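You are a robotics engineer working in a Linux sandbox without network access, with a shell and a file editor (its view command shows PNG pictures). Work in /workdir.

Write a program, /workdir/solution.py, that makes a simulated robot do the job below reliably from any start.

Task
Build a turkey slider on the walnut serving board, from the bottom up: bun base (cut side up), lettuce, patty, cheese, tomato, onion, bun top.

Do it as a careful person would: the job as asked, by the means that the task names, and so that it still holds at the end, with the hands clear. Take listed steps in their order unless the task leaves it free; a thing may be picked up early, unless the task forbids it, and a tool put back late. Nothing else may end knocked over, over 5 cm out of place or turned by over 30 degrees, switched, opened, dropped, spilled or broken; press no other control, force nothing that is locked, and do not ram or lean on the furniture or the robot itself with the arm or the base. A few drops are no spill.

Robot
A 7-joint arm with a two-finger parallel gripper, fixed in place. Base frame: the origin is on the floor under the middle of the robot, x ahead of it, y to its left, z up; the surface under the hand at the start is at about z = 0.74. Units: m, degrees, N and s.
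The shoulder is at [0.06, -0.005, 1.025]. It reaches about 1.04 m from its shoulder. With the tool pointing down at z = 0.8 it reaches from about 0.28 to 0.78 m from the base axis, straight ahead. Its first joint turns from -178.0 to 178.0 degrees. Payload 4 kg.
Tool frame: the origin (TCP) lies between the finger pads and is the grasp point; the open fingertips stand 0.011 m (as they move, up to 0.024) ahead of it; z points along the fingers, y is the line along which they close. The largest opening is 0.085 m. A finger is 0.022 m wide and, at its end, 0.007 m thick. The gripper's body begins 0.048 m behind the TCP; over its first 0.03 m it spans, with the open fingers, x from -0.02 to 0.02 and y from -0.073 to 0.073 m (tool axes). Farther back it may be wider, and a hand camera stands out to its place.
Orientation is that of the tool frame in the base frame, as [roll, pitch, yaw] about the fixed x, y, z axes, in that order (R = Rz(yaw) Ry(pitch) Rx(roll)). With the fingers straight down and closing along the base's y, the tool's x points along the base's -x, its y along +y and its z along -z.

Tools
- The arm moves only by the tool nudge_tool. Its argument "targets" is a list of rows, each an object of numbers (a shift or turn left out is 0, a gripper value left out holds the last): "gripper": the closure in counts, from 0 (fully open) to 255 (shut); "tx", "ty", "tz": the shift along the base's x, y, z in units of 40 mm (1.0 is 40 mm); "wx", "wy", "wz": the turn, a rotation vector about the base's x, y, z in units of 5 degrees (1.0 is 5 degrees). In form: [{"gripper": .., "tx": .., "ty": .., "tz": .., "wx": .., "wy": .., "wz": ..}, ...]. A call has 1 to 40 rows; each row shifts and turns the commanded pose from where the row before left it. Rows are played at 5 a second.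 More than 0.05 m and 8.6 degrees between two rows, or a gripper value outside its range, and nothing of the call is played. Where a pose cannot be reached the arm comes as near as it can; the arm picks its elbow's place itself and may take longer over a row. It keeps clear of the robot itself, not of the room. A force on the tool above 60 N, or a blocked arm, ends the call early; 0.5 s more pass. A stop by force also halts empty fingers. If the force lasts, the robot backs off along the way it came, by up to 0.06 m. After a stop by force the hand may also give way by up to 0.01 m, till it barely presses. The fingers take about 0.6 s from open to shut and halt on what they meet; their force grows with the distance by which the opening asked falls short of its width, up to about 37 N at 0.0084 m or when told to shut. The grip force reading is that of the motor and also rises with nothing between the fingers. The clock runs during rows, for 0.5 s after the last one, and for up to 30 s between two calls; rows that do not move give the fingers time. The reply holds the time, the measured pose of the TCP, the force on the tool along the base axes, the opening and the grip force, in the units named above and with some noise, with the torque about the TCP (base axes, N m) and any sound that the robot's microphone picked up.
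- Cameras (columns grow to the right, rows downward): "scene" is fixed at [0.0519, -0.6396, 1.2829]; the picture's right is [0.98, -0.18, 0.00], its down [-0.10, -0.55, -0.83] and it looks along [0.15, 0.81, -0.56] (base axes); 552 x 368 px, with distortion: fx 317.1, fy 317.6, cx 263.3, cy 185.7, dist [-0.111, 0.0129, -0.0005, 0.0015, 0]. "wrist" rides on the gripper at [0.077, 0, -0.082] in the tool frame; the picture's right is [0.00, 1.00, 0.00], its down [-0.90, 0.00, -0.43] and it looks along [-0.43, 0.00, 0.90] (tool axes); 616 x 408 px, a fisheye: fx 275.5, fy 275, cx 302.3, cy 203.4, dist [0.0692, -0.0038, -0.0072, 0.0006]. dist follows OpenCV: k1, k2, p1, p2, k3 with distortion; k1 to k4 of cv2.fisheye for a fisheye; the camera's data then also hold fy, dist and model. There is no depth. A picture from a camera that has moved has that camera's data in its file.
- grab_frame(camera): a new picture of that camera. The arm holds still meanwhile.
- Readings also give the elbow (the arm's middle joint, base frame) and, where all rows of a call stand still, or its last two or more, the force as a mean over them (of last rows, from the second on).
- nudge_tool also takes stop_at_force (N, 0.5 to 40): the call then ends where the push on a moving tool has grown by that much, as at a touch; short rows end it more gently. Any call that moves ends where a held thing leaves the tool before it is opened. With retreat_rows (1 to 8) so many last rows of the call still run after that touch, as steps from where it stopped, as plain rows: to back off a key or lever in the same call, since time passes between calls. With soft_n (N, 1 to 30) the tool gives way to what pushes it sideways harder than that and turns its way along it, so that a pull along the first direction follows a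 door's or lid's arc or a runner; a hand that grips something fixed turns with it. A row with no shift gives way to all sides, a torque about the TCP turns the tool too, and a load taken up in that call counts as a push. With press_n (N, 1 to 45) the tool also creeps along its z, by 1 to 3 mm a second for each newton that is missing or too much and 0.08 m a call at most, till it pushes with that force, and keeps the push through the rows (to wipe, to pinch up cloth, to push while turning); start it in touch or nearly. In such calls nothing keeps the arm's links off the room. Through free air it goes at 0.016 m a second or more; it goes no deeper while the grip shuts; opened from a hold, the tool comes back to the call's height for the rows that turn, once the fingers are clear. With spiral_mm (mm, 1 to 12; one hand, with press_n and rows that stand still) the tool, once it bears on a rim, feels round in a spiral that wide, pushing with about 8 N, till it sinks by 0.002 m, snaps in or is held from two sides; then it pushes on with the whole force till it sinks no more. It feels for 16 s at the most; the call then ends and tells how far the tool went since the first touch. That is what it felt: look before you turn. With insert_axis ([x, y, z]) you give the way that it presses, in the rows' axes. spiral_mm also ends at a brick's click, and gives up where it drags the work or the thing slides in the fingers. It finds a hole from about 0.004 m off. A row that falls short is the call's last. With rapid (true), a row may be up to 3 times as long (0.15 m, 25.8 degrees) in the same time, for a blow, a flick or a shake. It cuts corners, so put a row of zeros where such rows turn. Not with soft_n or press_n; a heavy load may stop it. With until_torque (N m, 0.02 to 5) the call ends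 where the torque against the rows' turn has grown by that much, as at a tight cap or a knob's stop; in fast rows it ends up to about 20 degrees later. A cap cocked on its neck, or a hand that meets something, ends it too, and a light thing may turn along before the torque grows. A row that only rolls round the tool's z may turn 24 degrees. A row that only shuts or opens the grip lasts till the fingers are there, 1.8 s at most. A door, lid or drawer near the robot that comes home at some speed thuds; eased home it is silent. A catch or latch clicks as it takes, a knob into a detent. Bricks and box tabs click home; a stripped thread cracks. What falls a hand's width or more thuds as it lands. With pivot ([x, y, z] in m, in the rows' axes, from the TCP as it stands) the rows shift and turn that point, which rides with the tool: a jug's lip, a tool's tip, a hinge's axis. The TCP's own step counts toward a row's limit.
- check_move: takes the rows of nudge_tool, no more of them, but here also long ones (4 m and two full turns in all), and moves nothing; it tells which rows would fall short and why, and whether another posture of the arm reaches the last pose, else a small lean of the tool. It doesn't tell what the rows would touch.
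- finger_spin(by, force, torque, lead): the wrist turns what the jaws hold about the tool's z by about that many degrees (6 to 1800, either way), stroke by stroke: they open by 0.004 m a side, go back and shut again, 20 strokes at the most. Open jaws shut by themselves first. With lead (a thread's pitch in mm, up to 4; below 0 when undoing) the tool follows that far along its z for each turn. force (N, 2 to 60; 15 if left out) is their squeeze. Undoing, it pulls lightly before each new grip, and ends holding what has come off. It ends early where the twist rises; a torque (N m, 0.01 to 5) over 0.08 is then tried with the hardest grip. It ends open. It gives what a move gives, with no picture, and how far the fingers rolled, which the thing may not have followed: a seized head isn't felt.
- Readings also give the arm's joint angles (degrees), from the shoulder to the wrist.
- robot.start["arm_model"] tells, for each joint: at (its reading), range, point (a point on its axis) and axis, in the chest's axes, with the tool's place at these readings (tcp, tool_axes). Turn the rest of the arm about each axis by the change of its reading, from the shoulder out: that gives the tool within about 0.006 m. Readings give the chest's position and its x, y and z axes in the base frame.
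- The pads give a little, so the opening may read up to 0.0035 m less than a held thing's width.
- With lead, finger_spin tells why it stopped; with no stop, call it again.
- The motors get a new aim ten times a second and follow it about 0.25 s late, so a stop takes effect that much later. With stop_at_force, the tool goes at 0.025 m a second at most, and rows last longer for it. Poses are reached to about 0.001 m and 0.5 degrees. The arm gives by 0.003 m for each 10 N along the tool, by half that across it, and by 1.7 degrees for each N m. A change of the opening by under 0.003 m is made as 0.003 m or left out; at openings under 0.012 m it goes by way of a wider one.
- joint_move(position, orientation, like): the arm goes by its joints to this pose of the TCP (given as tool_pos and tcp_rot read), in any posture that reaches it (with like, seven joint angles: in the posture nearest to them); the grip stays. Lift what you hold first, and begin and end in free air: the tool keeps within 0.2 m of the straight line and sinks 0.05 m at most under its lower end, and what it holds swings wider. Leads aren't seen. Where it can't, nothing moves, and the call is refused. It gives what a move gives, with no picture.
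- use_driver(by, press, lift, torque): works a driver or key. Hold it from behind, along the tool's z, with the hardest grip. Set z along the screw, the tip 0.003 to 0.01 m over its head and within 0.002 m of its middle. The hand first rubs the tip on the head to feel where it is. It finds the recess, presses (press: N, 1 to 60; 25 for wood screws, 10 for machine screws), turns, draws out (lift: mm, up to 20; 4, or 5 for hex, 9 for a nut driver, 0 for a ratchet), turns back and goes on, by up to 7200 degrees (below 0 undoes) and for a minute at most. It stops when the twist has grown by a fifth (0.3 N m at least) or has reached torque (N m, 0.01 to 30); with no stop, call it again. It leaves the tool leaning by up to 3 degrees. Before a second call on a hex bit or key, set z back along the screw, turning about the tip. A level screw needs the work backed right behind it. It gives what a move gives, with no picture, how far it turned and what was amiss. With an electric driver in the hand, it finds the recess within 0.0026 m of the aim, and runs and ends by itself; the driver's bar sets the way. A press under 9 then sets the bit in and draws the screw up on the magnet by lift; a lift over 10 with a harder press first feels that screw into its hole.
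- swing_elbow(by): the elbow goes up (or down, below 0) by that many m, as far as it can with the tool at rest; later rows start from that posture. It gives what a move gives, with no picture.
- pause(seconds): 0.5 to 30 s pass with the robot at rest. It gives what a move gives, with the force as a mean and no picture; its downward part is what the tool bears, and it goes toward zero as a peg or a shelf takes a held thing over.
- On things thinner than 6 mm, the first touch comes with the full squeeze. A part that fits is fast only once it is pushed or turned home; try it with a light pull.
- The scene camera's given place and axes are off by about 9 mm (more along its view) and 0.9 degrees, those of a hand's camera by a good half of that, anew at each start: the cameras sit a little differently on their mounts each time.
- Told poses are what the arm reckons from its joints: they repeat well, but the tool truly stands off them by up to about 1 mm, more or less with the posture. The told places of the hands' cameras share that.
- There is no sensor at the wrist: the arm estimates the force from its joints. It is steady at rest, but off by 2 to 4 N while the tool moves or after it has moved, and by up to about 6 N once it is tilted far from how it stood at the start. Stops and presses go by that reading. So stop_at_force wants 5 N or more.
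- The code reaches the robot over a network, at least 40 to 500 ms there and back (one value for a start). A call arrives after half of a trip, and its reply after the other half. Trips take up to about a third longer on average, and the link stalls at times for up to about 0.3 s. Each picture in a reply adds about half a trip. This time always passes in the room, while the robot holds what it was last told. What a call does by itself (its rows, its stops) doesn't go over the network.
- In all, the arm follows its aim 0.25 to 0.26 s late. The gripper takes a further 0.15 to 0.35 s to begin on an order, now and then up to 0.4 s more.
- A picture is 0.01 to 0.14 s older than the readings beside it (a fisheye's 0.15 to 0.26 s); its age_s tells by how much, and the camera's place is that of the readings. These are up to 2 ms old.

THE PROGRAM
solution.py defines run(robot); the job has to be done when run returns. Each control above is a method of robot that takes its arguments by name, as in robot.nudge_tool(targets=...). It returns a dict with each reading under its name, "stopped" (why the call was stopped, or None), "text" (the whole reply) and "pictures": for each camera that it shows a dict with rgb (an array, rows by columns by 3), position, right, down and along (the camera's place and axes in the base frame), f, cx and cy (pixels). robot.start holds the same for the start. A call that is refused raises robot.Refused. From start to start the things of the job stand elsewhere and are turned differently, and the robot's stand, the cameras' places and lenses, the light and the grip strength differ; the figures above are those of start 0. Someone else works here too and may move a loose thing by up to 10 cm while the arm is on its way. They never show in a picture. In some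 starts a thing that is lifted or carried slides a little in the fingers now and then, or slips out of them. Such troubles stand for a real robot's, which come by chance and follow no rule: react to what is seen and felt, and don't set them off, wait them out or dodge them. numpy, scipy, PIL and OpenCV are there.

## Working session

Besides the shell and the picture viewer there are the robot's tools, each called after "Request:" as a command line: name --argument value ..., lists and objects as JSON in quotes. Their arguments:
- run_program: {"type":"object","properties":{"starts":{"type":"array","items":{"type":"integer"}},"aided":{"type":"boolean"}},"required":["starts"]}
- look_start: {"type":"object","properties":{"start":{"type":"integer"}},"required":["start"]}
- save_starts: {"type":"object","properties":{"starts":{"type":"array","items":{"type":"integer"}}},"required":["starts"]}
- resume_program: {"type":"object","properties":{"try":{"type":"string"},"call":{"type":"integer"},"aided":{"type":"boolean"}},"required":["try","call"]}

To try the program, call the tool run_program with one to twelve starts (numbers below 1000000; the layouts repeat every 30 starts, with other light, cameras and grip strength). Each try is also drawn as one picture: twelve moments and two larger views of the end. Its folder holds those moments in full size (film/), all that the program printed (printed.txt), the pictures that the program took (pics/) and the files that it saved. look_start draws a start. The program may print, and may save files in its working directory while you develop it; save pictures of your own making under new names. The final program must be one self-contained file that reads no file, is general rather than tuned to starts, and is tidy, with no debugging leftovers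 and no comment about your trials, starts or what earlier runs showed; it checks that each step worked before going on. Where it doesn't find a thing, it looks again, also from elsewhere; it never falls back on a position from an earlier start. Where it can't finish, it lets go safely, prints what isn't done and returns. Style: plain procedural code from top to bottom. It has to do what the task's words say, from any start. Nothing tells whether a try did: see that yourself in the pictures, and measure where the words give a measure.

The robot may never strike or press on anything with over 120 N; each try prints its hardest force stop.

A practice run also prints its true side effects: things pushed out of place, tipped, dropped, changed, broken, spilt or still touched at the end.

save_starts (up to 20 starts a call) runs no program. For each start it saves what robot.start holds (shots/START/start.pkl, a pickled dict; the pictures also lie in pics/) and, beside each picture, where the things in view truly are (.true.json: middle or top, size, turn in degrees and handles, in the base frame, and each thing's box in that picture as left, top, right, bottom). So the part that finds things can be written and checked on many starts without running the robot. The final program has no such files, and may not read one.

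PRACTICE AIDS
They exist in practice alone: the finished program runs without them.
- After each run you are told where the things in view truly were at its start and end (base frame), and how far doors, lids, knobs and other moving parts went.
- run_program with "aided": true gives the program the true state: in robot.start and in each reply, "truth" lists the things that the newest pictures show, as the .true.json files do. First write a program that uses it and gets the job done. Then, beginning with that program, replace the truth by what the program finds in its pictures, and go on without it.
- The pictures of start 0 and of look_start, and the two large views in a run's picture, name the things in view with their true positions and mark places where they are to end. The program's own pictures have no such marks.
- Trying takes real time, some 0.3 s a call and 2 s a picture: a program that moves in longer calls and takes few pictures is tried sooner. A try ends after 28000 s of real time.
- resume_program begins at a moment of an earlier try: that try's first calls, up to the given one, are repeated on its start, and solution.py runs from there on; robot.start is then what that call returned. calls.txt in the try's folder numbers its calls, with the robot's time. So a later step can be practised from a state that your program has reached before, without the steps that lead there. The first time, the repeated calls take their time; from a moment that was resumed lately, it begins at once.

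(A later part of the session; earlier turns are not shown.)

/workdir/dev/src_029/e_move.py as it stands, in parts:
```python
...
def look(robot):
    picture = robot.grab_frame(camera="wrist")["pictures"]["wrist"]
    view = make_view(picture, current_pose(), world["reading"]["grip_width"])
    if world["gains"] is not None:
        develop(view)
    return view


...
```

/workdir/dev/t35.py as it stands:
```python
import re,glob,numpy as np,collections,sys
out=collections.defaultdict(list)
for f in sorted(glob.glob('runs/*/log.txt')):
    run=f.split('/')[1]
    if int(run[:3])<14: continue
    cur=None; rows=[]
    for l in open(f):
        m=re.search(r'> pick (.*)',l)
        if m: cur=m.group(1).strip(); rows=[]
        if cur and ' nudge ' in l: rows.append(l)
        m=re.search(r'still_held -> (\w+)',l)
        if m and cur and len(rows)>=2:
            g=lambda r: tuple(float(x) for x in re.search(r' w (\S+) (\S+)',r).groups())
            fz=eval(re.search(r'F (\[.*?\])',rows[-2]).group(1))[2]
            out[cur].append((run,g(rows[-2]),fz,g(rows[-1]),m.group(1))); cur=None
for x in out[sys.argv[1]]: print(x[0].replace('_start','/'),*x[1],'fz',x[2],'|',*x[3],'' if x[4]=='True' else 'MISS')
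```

Request:
run_program --starts '[300,301,302,303,304,305,306,307,308,309,310,311]'

```text
start 300: the program ran to its end; ended at 420 s after 186 calls; force stops 0; side effects: none; picture: runs/029_start300/film.png
truly, at the start (base frame, m): bun base middle [0.744, 0.311, 0.755]; lettuce leaf middle [0.585, 0.346, 0.75], its own corners [[0.564, 0.378, 0.751], [0.556, 0.323, 0.751], [0.605, 0.315, 0.751], [0.616, 0.369, 0.751]], 100% lying open; fried turkey patty middle [0.672, -0.065, 0.752]; cheese slice middle [0.503, -0.232, 0.75], its own corners [[0.476, -0.206, 0.75], [0.477, -0.26, 0.75], [0.531, -0.259, 0.75], [0.53, -0.204, 0.75]], 100% lying open; tomato slice middle [0.375, 0.223, 0.745]; red onion slice middle [0.671, 0.024, 0.744]; bun top middle [0.666, -0.274, 0.757]; walnut serving board middle [0.479, 0.06, 0.748], turned -12.0 degrees; prep board middle [0.63, 0.296, 0.744], turned -90.0 degrees
truly, at the end (base frame, m): bun base middle [0.477, 0.061, 0.765]; lettuce leaf middle [0.477, 0.06, 0.774], its own corners [[0.448, 0.084, 0.776], [0.456, 0.03, 0.776], [0.506, 0.036, 0.775], [0.499, 0.091, 0.776]], 100% lying open; fried turkey patty middle [0.477, 0.06, 0.781]; cheese slice middle [0.476, 0.061, 0.792], its own corners [[0.446, 0.084, 0.793], [0.453, 0.033, 0.792], [0.507, 0.039, 0.794], [0.501, 0.09, 0.795]], 100% lying open; tomato slice middle [0.477, 0.062, 0.799]; bun top middle [0.477, 0.058, 0.823]; walnut serving board middle [0.479, 0.06, 0.748], turned -12.0 degrees; prep board middle [0.63, 0.296, 0.744], turned -90.0 degrees; prep board middle [0.559, -0.189, 0.744], turned -97.0 degrees
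The slider is built.

start 301: the program ran to its end; ended at 410 s after 189 calls; force stops 0; side effects: none; picture: runs/029_start301/film.png
truly, at the start (base frame, m): bun base middle [0.687, 0.063, 0.749]; lettuce leaf middle [0.481, 0.397, 0.75], its own corners [[0.45, 0.42, 0.751], [0.461, 0.365, 0.751], [0.51, 0.374, 0.751], [0.501, 0.429, 0.751]], 100% lying open; fried turkey patty middle [0.652, 0.152, 0.747]; cheese slice middle [0.563, -0.236, 0.75], its own corners [[0.527, -0.226, 0.75], [0.553, -0.273, 0.75], [0.6, -0.247, 0.75], [0.574, -0.199, 0.75]], 100% lying open; tomato slice middle [0.453, 0.292, 0.751]; red onion slice middle [0.612, -0.071, 0.753]; bun top middle [0.846, -0.19, 0.752]; walnut serving board middle [0.538, 0.073, 0.748], turned 92.0 degrees; prep board middle [0.54, 0.365, 0.744], turned -70.0 degrees
truly, at the end (base frame, m): bun base middle [0.537, 0.074, 0.765]; lettuce leaf middle [0.537, 0.08, 0.774], its own corners [[0.509, 0.107, 0.774], [0.516, 0.052, 0.772], [0.563, 0.054, 0.773], [0.561, 0.109, 0.778]], 100% lying open; fried turkey patty middle [0.538, 0.076, 0.782]; cheese slice middle [0.538, 0.076, 0.792], its own corners [[0.515, 0.047, 0.793], [0.568, 0.056, 0.791], [0.561, 0.105, 0.792], [0.507, 0.097, 0.792]], 100% lying open; tomato slice middle [0.538, 0.073, 0.801]; bun top middle [0.538, 0.07, 0.825]; walnut serving board middle [0.538, 0.073, 0.748], turned 92.0 degrees; prep board middle [0.591, -0.174, 0.744], turned -69.0 degrees
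The slider is built.

start 302: the program ran to its end; ended at 417 s after 185 calls; force stops 0; side effects: none; picture: runs/029_start302/film.png
truly, at the start (base frame, m): bun base middle [0.499, 0.308, 0.758]; lettuce leaf middle [0.566, 0.396, 0.75], its own corners [[0.56, 0.434, 0.751], [0.53, 0.387, 0.751], [0.572, 0.36, 0.751], [0.603, 0.406, 0.751]], 100% lying open; fried turkey patty middle [0.52, 0.126, 0.747]; cheese slice middle [0.534, -0.26, 0.75], its own corners [[0.496, -0.252, 0.75], [0.526, -0.297, 0.75], [0.571, -0.268, 0.75], [0.542, -0.222, 0.75]], 100% lying open; tomato slice middle [0.689, 0.348, 0.753]; red onion slice middle [0.642, -0.2, 0.753]; bun top middle [0.463, -0.13, 0.761]; walnut serving board middle [0.661, 0.069, 0.748], turned 100.0 degrees; prep board middle [0.558, -0.194, 0.744], turned -65.0 degrees; prep board middle [0.587, 0.333, 0.744], turned -113.0 degrees; recipe card middle [0.862, -0.001, 0.873], turned -85.0 degrees
truly, at the end (base frame, m): bun base middle [0.659, 0.07, 0.765]; lettuce leaf middle [0.659, 0.07, 0.774], its own corners [[0.683, 0.101, 0.775], [0.628, 0.09, 0.776], [0.636, 0.041, 0.774], [0.691, 0.05, 0.776]], 100% lying open; fried turkey patty middle [0.658, 0.07, 0.781]; cheese slice middle [0.658, 0.069, 0.79], its own corners [[0.635, 0.04, 0.791], [0.688, 0.047, 0.787], [0.682, 0.098, 0.789], [0.628, 0.092, 0.789]], 100% lying open; tomato slice middle [0.659, 0.069, 0.799]; bun top middle [0.659, 0.075, 0.823]; walnut serving board middle [0.661, 0.069, 0.748], turned 100.0 degrees; prep board middle [0.588, 0.332, 0.744], turned -113.0 degrees; recipe card middle [0.862, -0.001, 0.873], turned -85.0 degrees; prep board middle [0.558, -0.194, 0.744], turned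 -65.0 degrees
The slider is built.

start 303: the program ran to its end; ended at 392 s after 188 calls; force stops 0; side effects: none; picture: runs/029_start303/film.png
truly, at the start (base frame, m): bun base middle [0.47, -0.122, 0.758]; lettuce leaf middle [0.522, 0.325, 0.75], its own corners [[0.505, 0.359, 0.751], [0.491, 0.305, 0.751], [0.539, 0.292, 0.751], [0.555, 0.345, 0.751]], 100% lying open; fried turkey patty middle [0.628, -0.312, 0.754]; cheese slice middle [0.497, -0.26, 0.75], its own corners [[0.463, -0.242, 0.75], [0.479, -0.293, 0.75], [0.531, -0.278, 0.75], [0.514, -0.225, 0.75]], 100% lying open; tomato slice middle [0.606, -0.023, 0.745]; red onion slice middle [0.698, 0.067, 0.744]; bun top middle [0.597, -0.111, 0.761]; walnut serving board middle [0.418, 0.041, 0.748], turned 22.0 degrees; prep board middle [0.537, -0.202, 0.744], turned -80.0 degrees; prep board middle [0.563, 0.271, 0.744], turned -95.0 degrees
truly, at the end (base frame, m): bun base middle [0.418, 0.04, 0.765]; lettuce leaf middle [0.418, 0.04, 0.774], its own corners [[0.442, 0.07, 0.775], [0.387, 0.06, 0.776], [0.394, 0.011, 0.775], [0.449, 0.019, 0.777]], 100% lying open; fried turkey patty middle [0.417, 0.04, 0.781]; cheese slice middle [0.417, 0.039, 0.791], its own corners [[0.395, 0.01, 0.793], [0.448, 0.019, 0.792], [0.44, 0.068, 0.794], [0.386, 0.06, 0.792]], 100% lying open; tomato slice middle [0.418, 0.039, 0.799]; bun top middle [0.418, 0.04, 0.823]; walnut serving board middle [0.418, 0.041, 0.748], turned 22.0 degrees; prep board middle [0.563, 0.271, 0.744], turned -95.0 degrees; prep board middle [0.535, -0.201, 0.744], turned -81.0 degrees
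The slider is built.

start 304: the program ran to its end; ended at 394 s after 186 calls; force stops 0; side effects: none; picture: runs/029_start304/film.png
truly, at the start (base frame, m): bun base middle [0.374, 0.338, 0.749]; lettuce leaf middle [0.589, 0.563, 0.75], its own corners [[0.565, 0.593, 0.751], [0.562, 0.538, 0.751], [0.612, 0.534, 0.751], [0.617, 0.59, 0.751]], 100% lying open; fried turkey patty middle [0.725, 0.06, 0.747]; cheese slice middle [0.453, -0.04, 0.75], its own corners [[0.425, -0.013, 0.75], [0.427, -0.067, 0.75], [0.481, -0.066, 0.75], [0.48, -0.012, 0.75]], 100% lying open; tomato slice middle [0.604, 0.459, 0.753]; red onion slice middle [0.699, 0.178, 0.744]; bun top middle [0.585, -0.129, 0.759]; walnut serving board middle [0.515, 0.231, 0.748], turned 179.0 degrees; prep board middle [0.508, 0.004, 0.744], turned -97.0 degrees
truly, at the end (base frame, m): bun base middle [0.515, 0.232, 0.765]; lettuce leaf middle [0.514, 0.233, 0.774], its own corners [[0.527, 0.269, 0.775], [0.478, 0.242, 0.777], [0.501, 0.198, 0.775], [0.55, 0.223, 0.776]], 100% lying open; fried turkey patty middle [0.514, 0.233, 0.781]; cheese slice middle [0.515, 0.231, 0.79], its own corners [[0.479, 0.24, 0.792], [0.504, 0.196, 0.788], [0.552, 0.221, 0.787], [0.526, 0.267, 0.787]], 100% lying open; tomato slice middle [0.515, 0.235, 0.798]; red onion slice middle [0.514, 0.235, 0.807]; bun top middle [0.513, 0.237, 0.823]; walnut serving board middle [0.515, 0.231, 0.748], turned 179.0 degrees; prep board middle [0.639, 0.519, 0.744], turned -84.0 degrees; prep board middle [0.508, 0.004, 0.744], turned -97.0 degrees
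The slider is built.

start 305: the program ran to its end; ended at 414 s after 187 calls; force stops 0; side effects: none; picture: runs/029_start305/film.png
truly, at the start (base frame, m): bun base middle [0.44, 0.209, 0.757]; lettuce leaf middle [0.503, 0.284, 0.75], its own corners [[0.484, 0.317, 0.751], [0.473, 0.263, 0.751], [0.522, 0.251, 0.751], [0.535, 0.305, 0.751]], 100% lying open; fried turkey patty middle [0.517, -0.303, 0.756]; cheese slice middle [0.418, -0.301, 0.75], its own corners [[0.389, -0.277, 0.75], [0.394, -0.33, 0.75], [0.448, -0.326, 0.75], [0.443, -0.271, 0.75]], 100% lying open; tomato slice middle [0.7, 0.067, 0.745]; red onion slice middle [0.588, -0.139, 0.749]; bun top middle [0.689, -0.122, 0.752]; walnut serving board middle [0.52, 0.006, 0.748], turned 19.0 degrees; prep board middle [0.47, -0.254, 0.744], turned -93.0 degrees
truly, at the end (base frame, m): lettuce leaf middle [0.522, 0.008, 0.774], its own corners [[0.496, 0.036, 0.774], [0.498, -0.02, 0.775], [0.548, -0.019, 0.775], [0.547, 0.036, 0.776]], 100% lying open; fried turkey patty middle [0.523, 0.009, 0.781]; cheese slice middle [0.523, 0.005, 0.791], its own corners [[0.497, -0.02, 0.795], [0.55, -0.019, 0.792], [0.55, 0.031, 0.793], [0.496, 0.031, 0.792]], 100% lying open; tomato slice middle [0.523, 0.007, 0.799]; bun top middle [0.523, 0.01, 0.823]; walnut serving board middle [0.52, 0.006, 0.748], turned 19.0 degrees; prep board middle [0.546, 0.231, 0.744], turned -93.0 degrees; prep board middle [0.47, -0.254, 0.744], turned -93.0 degrees
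The slider is built.

start 306: the program ran to its end; ended at 372 s after 186 calls; force stops 0; side effects: none; picture: runs/029_start306/film.png
truly, at the start (base frame, m): bun base middle [0.45, 0.222, 0.755]; lettuce leaf middle [0.51, 0.325, 0.75], its own corners [[0.487, 0.356, 0.751], [0.482, 0.3, 0.751], [0.531, 0.295, 0.751], [0.538, 0.35, 0.751]], 100% lying open; fried turkey patty middle [0.565, -0.362, 0.756]; cheese slice middle [0.484, -0.308, 0.75], its own corners [[0.456, -0.282, 0.75], [0.459, -0.336, 0.75], [0.513, -0.334, 0.75], [0.511, -0.279, 0.75]], 100% lying open; tomato slice middle [0.61, 0.198, 0.753]; red onion slice middle [0.709, -0.011, 0.744]; bun top middle [0.585, -0.243, 0.761]; walnut serving board middle [0.518, -0.022, 0.748], turned -118.0 degrees; prep board middle [0.558, 0.278, 0.744], turned -86.0 degrees
truly, at the end (base frame, m): bun base middle [0.517, -0.022, 0.765]; lettuce leaf middle [0.517, -0.022, 0.774], its own corners [[0.492, 0.007, 0.774], [0.492, -0.048, 0.776], [0.542, -0.049, 0.775], [0.543, 0.006, 0.776]], 100% lying open; fried turkey patty middle [0.517, -0.021, 0.781]; cheese slice middle [0.516, -0.021, 0.79], its own corners [[0.49, 0.007, 0.79], [0.488, -0.046, 0.787], [0.542, -0.048, 0.789], [0.544, 0.005, 0.787]], 100% lying open; tomato slice middle [0.516, -0.022, 0.798]; bun top middle [0.514, -0.025, 0.822]; walnut serving board middle [0.518, -0.022, 0.748], turned -118.0 degrees; prep board middle [0.56, 0.275, 0.744], turned -86.0 degrees; prep board middle [0.539, -0.263, 0.744], turned -96.0 degrees
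The slider is built.

start 307: the program ran to its end; ended at 411 s after 212 calls; force stops 0; side effects: none; picture: runs/029_start307/film.png
truly, at the start (base frame, m): bun base middle [0.37, 0.325, 0.749]; lettuce leaf middle [0.591, 0.471, 0.75], its own corners [[0.575, 0.506, 0.751], [0.558, 0.453, 0.751], [0.606, 0.437, 0.751], [0.624, 0.49, 0.751]], 100% lying open; fried turkey patty middle [0.718, 0.167, 0.747]; cheese slice middle [0.535, -0.169, 0.75], its own corners [[0.507, -0.143, 0.75], [0.509, -0.196, 0.75], [0.563, -0.195, 0.75], [0.561, -0.14, 0.75]], 100% lying open; tomato slice middle [0.652, 0.298, 0.753]; red onion slice middle [0.655, -0.122, 0.753]; bun top middle [0.507, -0.023, 0.761]; walnut serving board middle [0.47, 0.132, 0.748], turned 56.0 degrees; prep board middle [0.589, -0.124, 0.744], turned -96.0 degrees
truly, at the end (base frame, m): bun base middle [0.471, 0.134, 0.765]; lettuce leaf middle [0.472, 0.134, 0.774], its own corners [[0.49, 0.167, 0.776], [0.438, 0.148, 0.776], [0.454, 0.102, 0.776], [0.507, 0.118, 0.775]], 100% lying open; fried turkey patty middle [0.472, 0.133, 0.781]; cheese slice middle [0.469, 0.136, 0.79], its own corners [[0.436, 0.153, 0.786], [0.452, 0.103, 0.789], [0.502, 0.118, 0.79], [0.488, 0.168, 0.787]], 100% lying open; tomato slice middle [0.47, 0.135, 0.799]; bun top middle [0.471, 0.134, 0.823]; walnut serving board middle [0.47, 0.132, 0.748], turned 56.0 degrees; prep board middle [0.628, 0.415, 0.744], turned -99.0 degrees
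The slider is built.

start 308: the program ran to its end; ended at 384 s after 186 calls; force stops 0; side effects: none; picture: runs/029_start308/film.png
truly, at the start (base frame, m): bun base middle [0.777, 0.288, 0.754]; lettuce leaf middle [0.616, 0.294, 0.75], its own corners [[0.602, 0.33, 0.751], [0.583, 0.277, 0.751], [0.63, 0.259, 0.751], [0.65, 0.311, 0.751]], 100% lying open; fried turkey patty middle [0.471, -0.231, 0.756]; cheese slice middle [0.477, -0.335, 0.75], its own corners [[0.451, -0.307, 0.75], [0.45, -0.361, 0.75], [0.504, -0.362, 0.75], [0.505, -0.308, 0.75]], 100% lying open; tomato slice middle [0.66, 0.37, 0.749]; red onion slice middle [0.634, -0.251, 0.753]; bun top middle [0.617, -0.368, 0.761]; walnut serving board middle [0.648, -0.012, 0.748], turned -93.0 degrees; prep board middle [0.534, -0.293, 0.744], turned -99.0 degrees; recipe card middle [0.856, -0.153, 0.873], turned -91.0 degrees
truly, at the end (base frame, m): bun base middle [0.646, -0.012, 0.765]; lettuce leaf middle [0.647, -0.012, 0.774], its own corners [[0.676, 0.014, 0.775], [0.62, 0.013, 0.776], [0.62, -0.036, 0.775], [0.675, -0.038, 0.776]], 100% lying open; fried turkey patty middle [0.647, -0.012, 0.781]; cheese slice middle [0.645, -0.013, 0.791], its own corners [[0.618, 0.012, 0.792], [0.619, -0.039, 0.791], [0.672, -0.037, 0.794], [0.672, 0.013, 0.793]], 100% lying open; tomato slice middle [0.647, -0.012, 0.799]; bun top middle [0.645, -0.009, 0.823]; walnut serving board middle [0.648, -0.012, 0.748], turned -93.0 degrees; prep board middle [0.651, 0.236, 0.744], turned -101.0 degrees; recipe card middle [0.856, -0.153, 0.873], turned -91.0 degrees
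The slider is built.

start 309: the program ran to its end; ended at 441 s after 208 calls; force stops 0; side effects: none; picture: runs/029_start309/film.png
truly, at the start (base frame, m): bun base middle [0.335, 0.183, 0.749]; lettuce leaf middle [0.553, 0.358, 0.75], its own corners [[0.52, 0.377, 0.751], [0.538, 0.324, 0.751], [0.586, 0.34, 0.751], [0.569, 0.393, 0.751]], 100% lying open; fried turkey patty middle [0.616, -0.315, 0.747]; cheese slice middle [0.471, -0.242, 0.75], its own corners [[0.438, -0.223, 0.75], [0.453, -0.275, 0.75], [0.505, -0.26, 0.75], [0.49, -0.208, 0.75]], 100% lying open; tomato slice middle [0.621, 0.271, 0.753]; red onion slice middle [0.591, -0.092, 0.753]; bun top middle [0.754, -0.179, 0.752]; walnut serving board middle [0.522, 0.069, 0.748], turned 156.0 degrees; prep board middle [0.617, 0.336, 0.744], turned -61.0 degrees
truly, at the end (base frame, m): lettuce leaf middle [0.522, 0.069, 0.774], its own corners [[0.493, 0.094, 0.775], [0.501, 0.039, 0.775], [0.55, 0.045, 0.773], [0.545, 0.1, 0.775]], 100% lying open; fried turkey patty middle [0.522, 0.07, 0.781]; cheese slice middle [0.523, 0.071, 0.791], its own corners [[0.499, 0.043, 0.792], [0.552, 0.048, 0.788], [0.548, 0.097, 0.796], [0.494, 0.094, 0.793]], 100% lying open; tomato slice middle [0.523, 0.071, 0.799]; bun top middle [0.522, 0.069, 0.823]; walnut serving board middle [0.522, 0.069, 0.748], turned 156.0 degrees; prep board middle [0.513, -0.185, 0.744], turned -82.0 degrees; recipe card middle [0.897, 0.054, 0.873], turned -90.0 degrees
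The slider is built.

start 310: the program ran to its end; ended at 358 s after 186 calls; force stops 0; side effects: none; picture: runs/029_start310/film.png
truly, at the start (base frame, m): bun base middle [0.387, 0.222, 0.749]; lettuce leaf middle [0.547, 0.376, 0.75], its own corners [[0.532, 0.411, 0.751], [0.514, 0.358, 0.751], [0.562, 0.342, 0.751], [0.581, 0.394, 0.751]], 100% lying open; fried turkey patty middle [0.363, -0.174, 0.747]; cheese slice middle [0.501, -0.248, 0.75], its own corners [[0.472, -0.223, 0.75], [0.476, -0.277, 0.75], [0.53, -0.273, 0.75], [0.526, -0.218, 0.75]], 100% lying open; tomato slice middle [0.658, 0.216, 0.753]; red onion slice middle [0.741, -0.31, 0.744]; bun top middle [0.689, 0.071, 0.752]; walnut serving board middle [0.505, 0.063, 0.748], turned -39.0 degrees; prep board middle [0.553, -0.201, 0.744], turned -93.0 degrees; prep board middle [0.584, 0.319, 0.744], turned -99.0 degrees
truly, at the end (base frame, m): bun base middle [0.504, 0.064, 0.765]; lettuce leaf middle [0.504, 0.063, 0.774], its own corners [[0.528, 0.092, 0.775], [0.474, 0.084, 0.776], [0.48, 0.035, 0.775], [0.535, 0.041, 0.776]], 100% lying open; fried turkey patty middle [0.505, 0.064, 0.781]; cheese slice middle [0.503, 0.064, 0.791], its own corners [[0.471, 0.083, 0.791], [0.482, 0.033, 0.792], [0.535, 0.044, 0.789], [0.524, 0.095, 0.794]], 100% lying open; tomato slice middle [0.503, 0.066, 0.798]; bun top middle [0.505, 0.063, 0.822]; walnut serving board middle [0.505, 0.063, 0.748], turned -39.0 degrees; prep board middle [0.584, 0.319, 0.744], turned -99.0 degrees; prep board middle [0.553, -0.201, 0.744], turned -93.0 degrees
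The slider is built.

start 311: the program ran to its end; ended at 370 s after 191 calls; force stops 0; side effects: none; picture: runs/029_start311/film.png
truly, at the start (base frame, m): bun base middle [0.665, -0.063, 0.749]; lettuce leaf middle [0.548, 0.254, 0.75], its own corners [[0.523, 0.283, 0.751], [0.523, 0.227, 0.751], [0.573, 0.226, 0.751], [0.575, 0.282, 0.751]], 100% lying open; fried turkey patty middle [0.424, -0.161, 0.747]; cheese slice middle [0.488, -0.358, 0.75], its own corners [[0.471, -0.324, 0.75], [0.454, -0.375, 0.75], [0.505, -0.393, 0.75], [0.523, -0.341, 0.75]], 100% lying open; tomato slice middle [0.721, 0.04, 0.745]; red onion slice middle [0.695, -0.271, 0.751]; bun top middle [0.588, -0.236, 0.761]; walnut serving board middle [0.514, -0.011, 0.748], turned -172.0 degrees; prep board middle [0.601, 0.212, 0.744], turned -81.0 degrees
truly, at the end (base frame, m): bun base middle [0.585, 0.008, 0.765]; lettuce leaf middle [0.585, 0.01, 0.774], its own corners [[0.559, 0.038, 0.775], [0.56, -0.017, 0.776], [0.61, -0.018, 0.775], [0.611, 0.038, 0.776]], 100% lying open; fried turkey patty middle [0.585, 0.008, 0.781]; cheese slice middle [0.584, 0.009, 0.79], its own corners [[0.556, 0.034, 0.787], [0.558, -0.018, 0.788], [0.612, -0.017, 0.789], [0.61, 0.037, 0.789]], 100% lying open; tomato slice middle [0.585, 0.008, 0.798]; bun top middle [0.584, 0.005, 0.823]; walnut serving board middle [0.584, 0.007, 0.748], turned -173.0 degrees; prep board middle [0.556, -0.337, 0.744], turned -117.0 degrees; recipe card middle [0.883, -0.032, 0.873], turned -93.0 degrees; prep board middle [0.601, 0.212, 0.744], turned -81.0 degrees
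The slider is built.
```

```bash
cd /workdir; cmp solution.py dev/final_029.py && echo same; for s in 300 301 307 309 311; do echo -n "$s "; awk '{printf "%s", substr($4,1,1)}' runs/029_start$s/calls.txt; echo; done; cat dev/mont.py dev/ends.py; head -3 runs/029_start307/calls.txt | cut -c1-200; python3 dev/ends.py 029
```

```text
same
300 nnjgjgjgjgjgjgngngngngngngngnnnngngnnnnnngngngngnnnnngnnnngngnnnnnngngngngngnnnngngnnnnnngngngngnnnnngnnnngngnnnnnngngngngngnnnngngnnnnnngngngngngnnnngngnnnnnngngngngngnnnnngngnnnnnngngn
301 nnjgjgjgjgjgjgngngngngngngngnnnnngngnnnnnngngngngnnnnngnnnngngnnnnnngngngngngnnnngngnnnnnngngngngnnnnngnnnngngnnnnnngngngngngnnnngngnnnnnngngngngngnnnngngngnnnnnngngngngngnnnngnngnnnnnngngn
307 nnjgjgjgjgjgjgngngngngngngngnnnngngnnnnnngngngngnnnnngnnnngngnnnnnngngngngngnnnngngnnnnnngngngngnnnnngnnnngngnnnnnngngngngngnnnngngnnnnnngngngngngnnnngngnnjgjgjgjgjgjgngngngnnnngngnnnnnngngngngngnnnngngnnnnnngngn
309 nnjgjgjgjgjgjgngngngngngngngnnnngngnnnnnngngngngnnnnngnnnngngnnnnnngngnnnnngnnnngngnnnnnngngngngngnnnngngnnnnnngngngngnnnnngnnnngngnnnnnngngngngngnnnngngnnnnnngngngngngnnnngngnnnnnngngngngngnnnnngngnnnnnngngn
311 nnjgjgjgjgjgjgngngngngngngngnnnngngngngngnnnnnngngngngnnnnngnnnngngnnnnnngngngngngnnnngngnnnnnngngngngnnnnngnnnngngnnnnnngngngngngnnnngngnnnnnngngngngngnnnngngnnnnnngngngngngnnnngngnnnnnngngn
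# mont.py run n... : montage of the program's wrist pictures by file number
import sys,cv2,numpy as np
d='/workdir/runs/'+sys.argv[1]; ims=[]
for n in sys.argv[2:]:
    im=cv2.imread(f'{d}/pics/{int(n):03d}_wrist.png'); im=cv2.resize(im,None,fx=0.68,fy=0.68,interpolation=cv2.INTER_AREA); cv2.putText(im,n,(3,18),0,0.6,(0,255,255),2); ims.append(im)
while len(ims)%3: ims.append(np.zeros_like(ims[0]))
cv2.imwrite('/workdir/dev/s.png',np.vstack([np.hstack(ims[i:i+3]) for i in range(0,len(ims),3)]))
# last two wrist views of each run, cropped round the stack: ends.py prefix
import sys,glob,os,cv2,numpy as np
cells=[]
for d in sorted(glob.glob('/workdir/runs/%s_start*'%sys.argv[1])):
    fs=sorted(glob.glob(d+'/pics/*_wrist.png'),key=lambda f:int(os.path.basename(f).split('_')[0]))[-2:]
    pair=[]
    for f in fs:
        im=cv2.imread(f); h=cv2.cvtColor(im,cv2.COLOR_BGR2HSV).astype(np.float32)
        best=max((194,410),key=lambda cx:(h[105:155,cx-25:cx+25,1]).mean())
        c=cv2.resize(im[70:190,best-60:best+60],None,fx=1.75,fy=1.75,interpolation=cv2.INTER_CUBIC); pair.append(c)
    c=np.hstack(pair); cv2.putText(c,d.split('start')[1],(3,16),0,0.6,(0,255,255),2); cells.append(c)
while len(cells)%3: cells.append(np.zeros_like(cells[0]))
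cv2.imwrite('/workdir/dev/s.png',np.vstack([np.hstack(cells[i:i+3]) for i in range(0,len(cells),3)]))
1 1.2 s nudge_tool
2 3.1 s nudge_tool
3 12.8 s joint_move
```

View /workdir/dev/s.png

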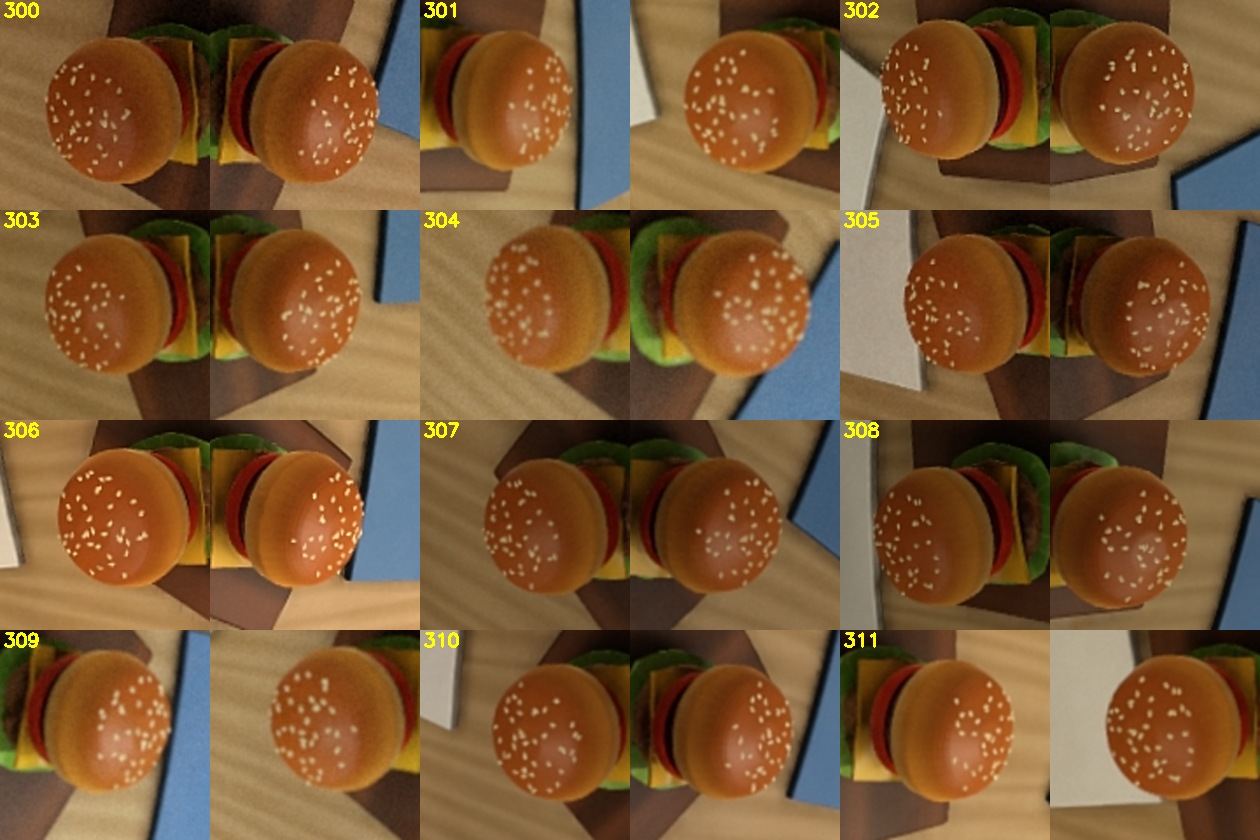

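```bash
cd /workdir; cat > dev/mont3.py <<'E'
# mont3.py run:call,call .. : wrist pictures by call number
import sys,cv2,numpy as np,glob,os
ims=[]
for a in sys.argv[1:]:
    run,sel=a.split(':'); d='/workdir/runs/'+run
    gs=[int(l.split()[0]) for l in open(d+'/calls.txt') if 'grab_frame' in l]
    fs=sorted(glob.glob(d+'/pics/*_wrist.png'),key=lambda f:int(os.path.basename(f).split('_')[0]))[-len(gs):]
    lo,hi=map(int,sel.split('-'))
    for n,f in zip(gs,fs):
        if lo<=n<=hi:
            im=cv2.resize(cv2.imread(f),None,fx=0.55,fy=0.55,interpolation=cv2.INTER_AREA); cv2.putText(im,'%s #%d'%(run.split('start')[1],n),(3,16),0,0.5,(0,255,255),2); ims.append(im)
while len(ims)%4: ims.append(np.zeros_like(ims[0]))
cv2.imwrite('/workdir/dev/s.png',np.vstack([np.hstack(ims[i:i+4]) for i in range(0,len(ims),4)]))
E
python3 dev/mont3.py 029_start307:146-154 029_start307:168-172 029_start309:58-91 029_start311:32-41 029_start301:148-154
```

```text
(no output)
```

View /workdir/dev/s.png

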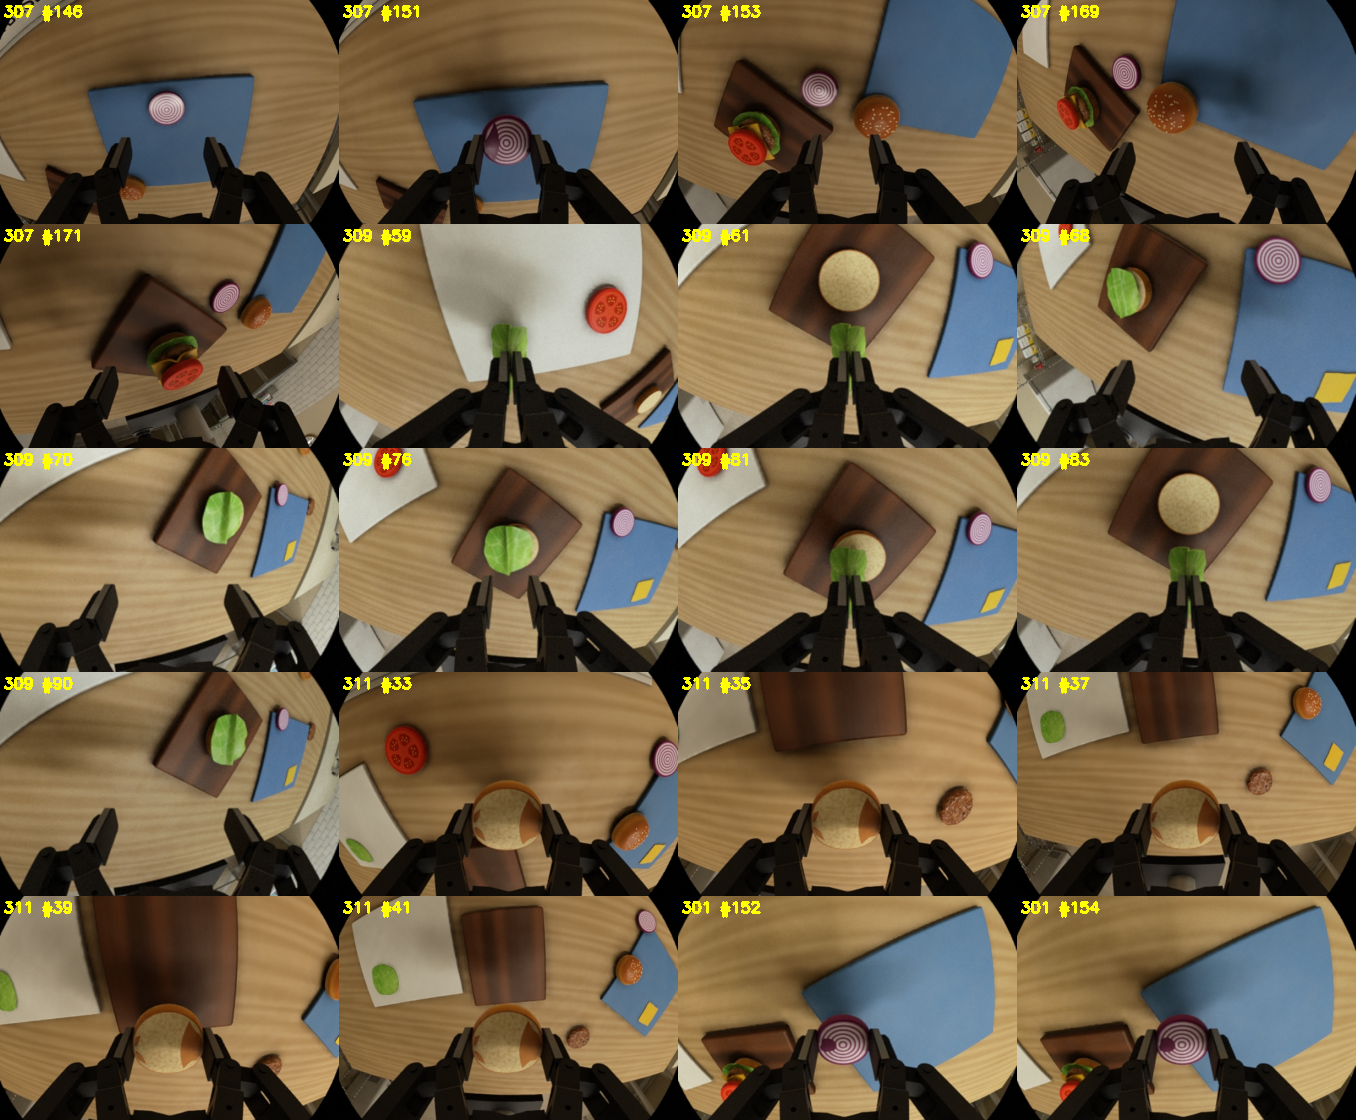

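```bash
cd /workdir; python3 dev/t35.py onion | paste - - - | expand -t 50; for r in 016_start1 017_start39 016_start4 017_start51 019_start57 015_start0; do echo == $r; grep -B4 -A1 "left the tool" runs/$r/log.txt | grep "nudge\|still_held" | cut -c1-175 | head -5; done
```

```text
016/0 0.0439 2.6 fz 0.3 | 0.0437 1.4              016/1 0.0446 2.3 fz 1.5 | 0.0439 1.0              016/1 0.0428 3.6 fz 0.4 | 0.0446 0.1 
016/1 0.0443 1.7 fz -1.9 | 0.0443 1.6             016/10 0.0428 3.4 fz 4.7 | 0.0423 2.0             016/12 0.044 2.5 fz 1.7 | 0.0437 1.8 
016/2 0.0447 2.3 fz 1.5 | 0.0444 0.3              016/3 0.0436 3.2 fz 2.3 | 0.0429 1.6              016/6 0.0445 1.8 fz 1.1 | 0.0445 1.3 
016/8 0.0448 1.8 fz -0.8 | 0.0444 1.1             017/39 0.0429 3.6 fz 2.5 | 0.0447 0.1             017/39 0.0429 4.4 fz 2.5 | 0.0424 1.6 
017/41 0.0431 2.7 fz 0.4 | 0.0431 2.8             017/43 0.0447 2.1 fz -0.3 | 0.0437 0.1 MISS       017/43 0.0437 2.9 fz -1.1 | 0.0432 2.7 
017/44 0.0429 4.1 fz 1.6 | 0.0429 3.6             017/45 0.0448 2.0 fz 1.7 | 0.0445 1.4             017/47 0.0436 3.2 fz 2.2 | 0.0432 2.8 
017/48 0.0445 2.0 fz -0.8 | 0.0445 1.3            017/49 0.0448 1.6 fz 0.9 | 0.0445 0.9             017/50 0.0445 2.6 fz 3.0 | 0.0445 2.1 
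017/51 0.0428 3.8 fz 3.2 | 0.042 1.7              017/52 0.0432 3.5 fz 1.1 | 0.0432 3.1             018/1 0.0432 3.7 fz -1.0 | 0.0425 1.4 
018/39 0.0447 1.7 fz 0.4 | 0.0447 1.7             018/4 0.0432 3.0 fz 1.1 | 0.0432 2.7              018/43 0.0447 1.2 fz -0.6 | 0.0445 1.4 
018/44 0.0429 3.3 fz -0.3 | 0.0429 3.3            018/47 0.0436 3.7 fz 0.1 | 0.0432 3.3             018/51 0.0432 4.2 fz 1.7 | 0.0425 1.1 
018/52 0.0432 2.8 fz 2.4 | 0.0432 3.0             019/34 0.0449 1.8 fz 1.3 | 0.0449 1.9             019/35 0.0428 3.0 fz 0.0 | 0.0428 3.2 
019/36 0.0445 2.7 fz 5.1 | 0.0445 1.5             019/37 0.0423 3.3 fz 1.2 | 0.0423 3.8             019/46 0.0429 4.6 fz 3.3 | 0.0429 4.2 
019/53 0.0429 3.7 fz 3.0 | 0.0429 3.5             019/54 0.0445 2.7 fz 2.3 | 0.0445 2.0             019/55 0.0428 3.7 fz 1.9 | 0.0428 3.6 
019/56 0.0432 4.8 fz 1.6 | 0.0429 3.5             019/57 0.0428 3.5 fz 1.0 | 0.0428 3.4             019/58 0.0433 3.6 fz 3.1 | 0.0429 2.9 
019/59 0.0435 2.9 fz 3.4 | 0.0432 2.9             023/1001 0.0429 4.3 fz 2.4 | 0.0426 3.5           023/220 0.0449 2.2 fz 0.9 | 0.0445 1.9 
023/225 0.0436 3.2 fz 2.8 | 0.0432 2.3            023/237 0.0448 2.2 fz 1.0 | 0.0448 2.4            028/220 0.0449 2.3 fz 1.1 | 0.0445 1.2 
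028/221 0.0441 3.4 fz 3.3 | 0.0435 2.6            028/225 0.0452 2.4 fz 2.2 | 0.0448 1.7            028/34 0.0449 2.1 fz 0.8 | 0.0449 1.7 
028/35 0.0428 3.0 fz -0.7 | 0.0428 2.9            028/37 0.0428 4.2 fz 4.1 | 0.0428 4.0             028/43 0.0447 2.2 fz -0.7 | 0.0447 1.6 
028/46 0.0429 4.2 fz 2.2 | 0.0429 2.8             028/48 0.0428 3.3 fz 1.7 | 0.0428 3.2             028/56 0.0429 3.7 fz 2.3 | 0.0429 2.8 
028/57 0.0428 4.1 fz 3.4 | 0.0428 3.6             028/59 0.0448 1.7 fz 2.3 | 0.0443 1.8             
== 016_start1
  #165 nudge t340 [0.5357, 0.0833, 0.8358] [180.0, 0.2, 20.8] F [0.5, -1.3, -0.3] w 0.0634 0.1 e1.36 
  #166 nudge t342 [0.5355, 0.0841, 0.8251] [179.6, -0.1, 20.3] F [0.8, -1.3, 0.0] w 0.0634 0.0 e1.36 
  #167 nudge t344 [0.5356, 0.0841, 0.8255] [179.6, -0.1, 20.3] F [0.7, -1.4, 0.4] w 0.0428 3.6 e1.36 
  #168 nudge t346 [0.5364, 0.0834, 0.8467] [-179.9, -0.1, 20.7] F [1.7, -0.9, -2.9] w 0.0446 0.1 e1.36 STOP stopped in row 4: the held thing left the tool; the commanded pose 
== 017_start39
  #147 nudge t320 [0.5908, -0.092, 0.784] [179.9, 0.1, -9.1] F [0.6, 0.1, 2.1] w 0.0632 0.1 e1.31 
  #148 nudge t322 [0.5908, -0.0914, 0.7713] [179.9, 0.1, -9.5] F [0.1, 1.6, 1.6] w 0.0632 0.1 e1.30 
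  #149 nudge t324 [0.5912, -0.0916, 0.7722] [-180.0, 0.1, -9.6] F [-0.1, 2.3, 2.5] w 0.0429 3.6 e1.30 
  #150 nudge t326 [0.5903, -0.092, 0.7981] [-180.0, -0.2, -9.2] F [0.3, 1.2, 1.6] w 0.0447 0.1 e1.32 STOP stopped in row 5: the held thing left the tool; the commanded pose is
== 016_start4
  = still_held -> True {name:tomato pitch:3 normal:[0.0523, 0.0, -0.9986] centre:[-0.0007, 0.0, 0.019] seen:[0.0032, -0.0006, 0.0004] q:0.9231 cover:0.8265} TRUE [0.603, 0.459
  #170 nudge t325 [0.6033, 0.459, 0.8165] [-179.7, -2.7, 40.9] F [0.7, -1.5, -2.1] w 0.0486 0.0 e1.19 STOP stopped in row 1: the held thing left the tool; the commanded pose i
== 017_start51
  #103 nudge t203 [0.5473, -0.2153, 0.7891] [179.9, 0.3, -10.8] F [-0.9, -1.1, 1.2] w 0.0295 0.1 e1.31 
  #104 nudge t204 [0.547, -0.2151, 0.7791] [-179.7, -0.1, -11.3] F [-0.3, -0.5, 2.3] w 0.0295 0.0 e1.31 
  #105 nudge t208 [0.5474, -0.2153, 0.7987] [-179.8, 0.0, -11.4] F [-0.6, -1.3, -2.1] w 0.0 20.3 e1.32 STOP stopped in row 14: the held thing left the tool; the commanded pose
  #106 nudge t210 [0.5471, -0.2153, 0.8153] [-179.8, 0.0, -10.9] F [0.5, -1.2, -0.9] w 0.0027 0.0 e1.32 
== 019_start57
  #131 nudge t280 [0.4995, -0.3584, 0.788] [179.8, -0.3, -53.0] F [0.0, 0.9, 2.5] w 0.0288 0.0 e1.30 
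  #132 nudge t282 [0.4985, -0.3588, 0.7785] [-179.7, -0.2, -53.0] F [-0.5, 0.4, 1.6] w 0.0288 0.1 e1.29 
  #133 nudge t286 [0.4981, -0.3588, 0.7984] [180.0, 0.1, -53.2] F [-0.2, 0.5, -1.9] w 0.0072 2.2 e1.30 STOP stopped in row 14: the held thing left the tool; the commanded pose
  #134 nudge t288 [0.4992, -0.359, 0.8147] [180.0, 0.1, -53.2] F [1.0, 1.8, -2.2] w 0.0036 0.0 e1.31 
== 015_start0
  #102 nudge t217 [0.5046, -0.2313, 0.7884] [-179.7, 0.0, -0.2] F [0.3, -1.0, 2.2] w 0.0288 0.1 e1.31 
  #103 nudge t219 [0.5048, -0.2315, 0.7781] [179.8, 0.1, 0.3] F [0.0, -0.5, 1.4] w 0.0288 0.2 e1.30 
  #104 nudge t222 [0.5052, -0.2311, 0.7967] [179.8, 0.0, 0.5] F [-0.1, 1.8, -0.8] w 0.0085 2.1 e1.32 STOP stopped in row 9: the held thing left the tool; the commanded pose is
  #105 nudge t223 [0.5038, -0.2311, 0.8151] [179.8, 0.0, 0.0] F [0.9, 0.2, -0.3] w 0.0023 0.0 e1.32 
```

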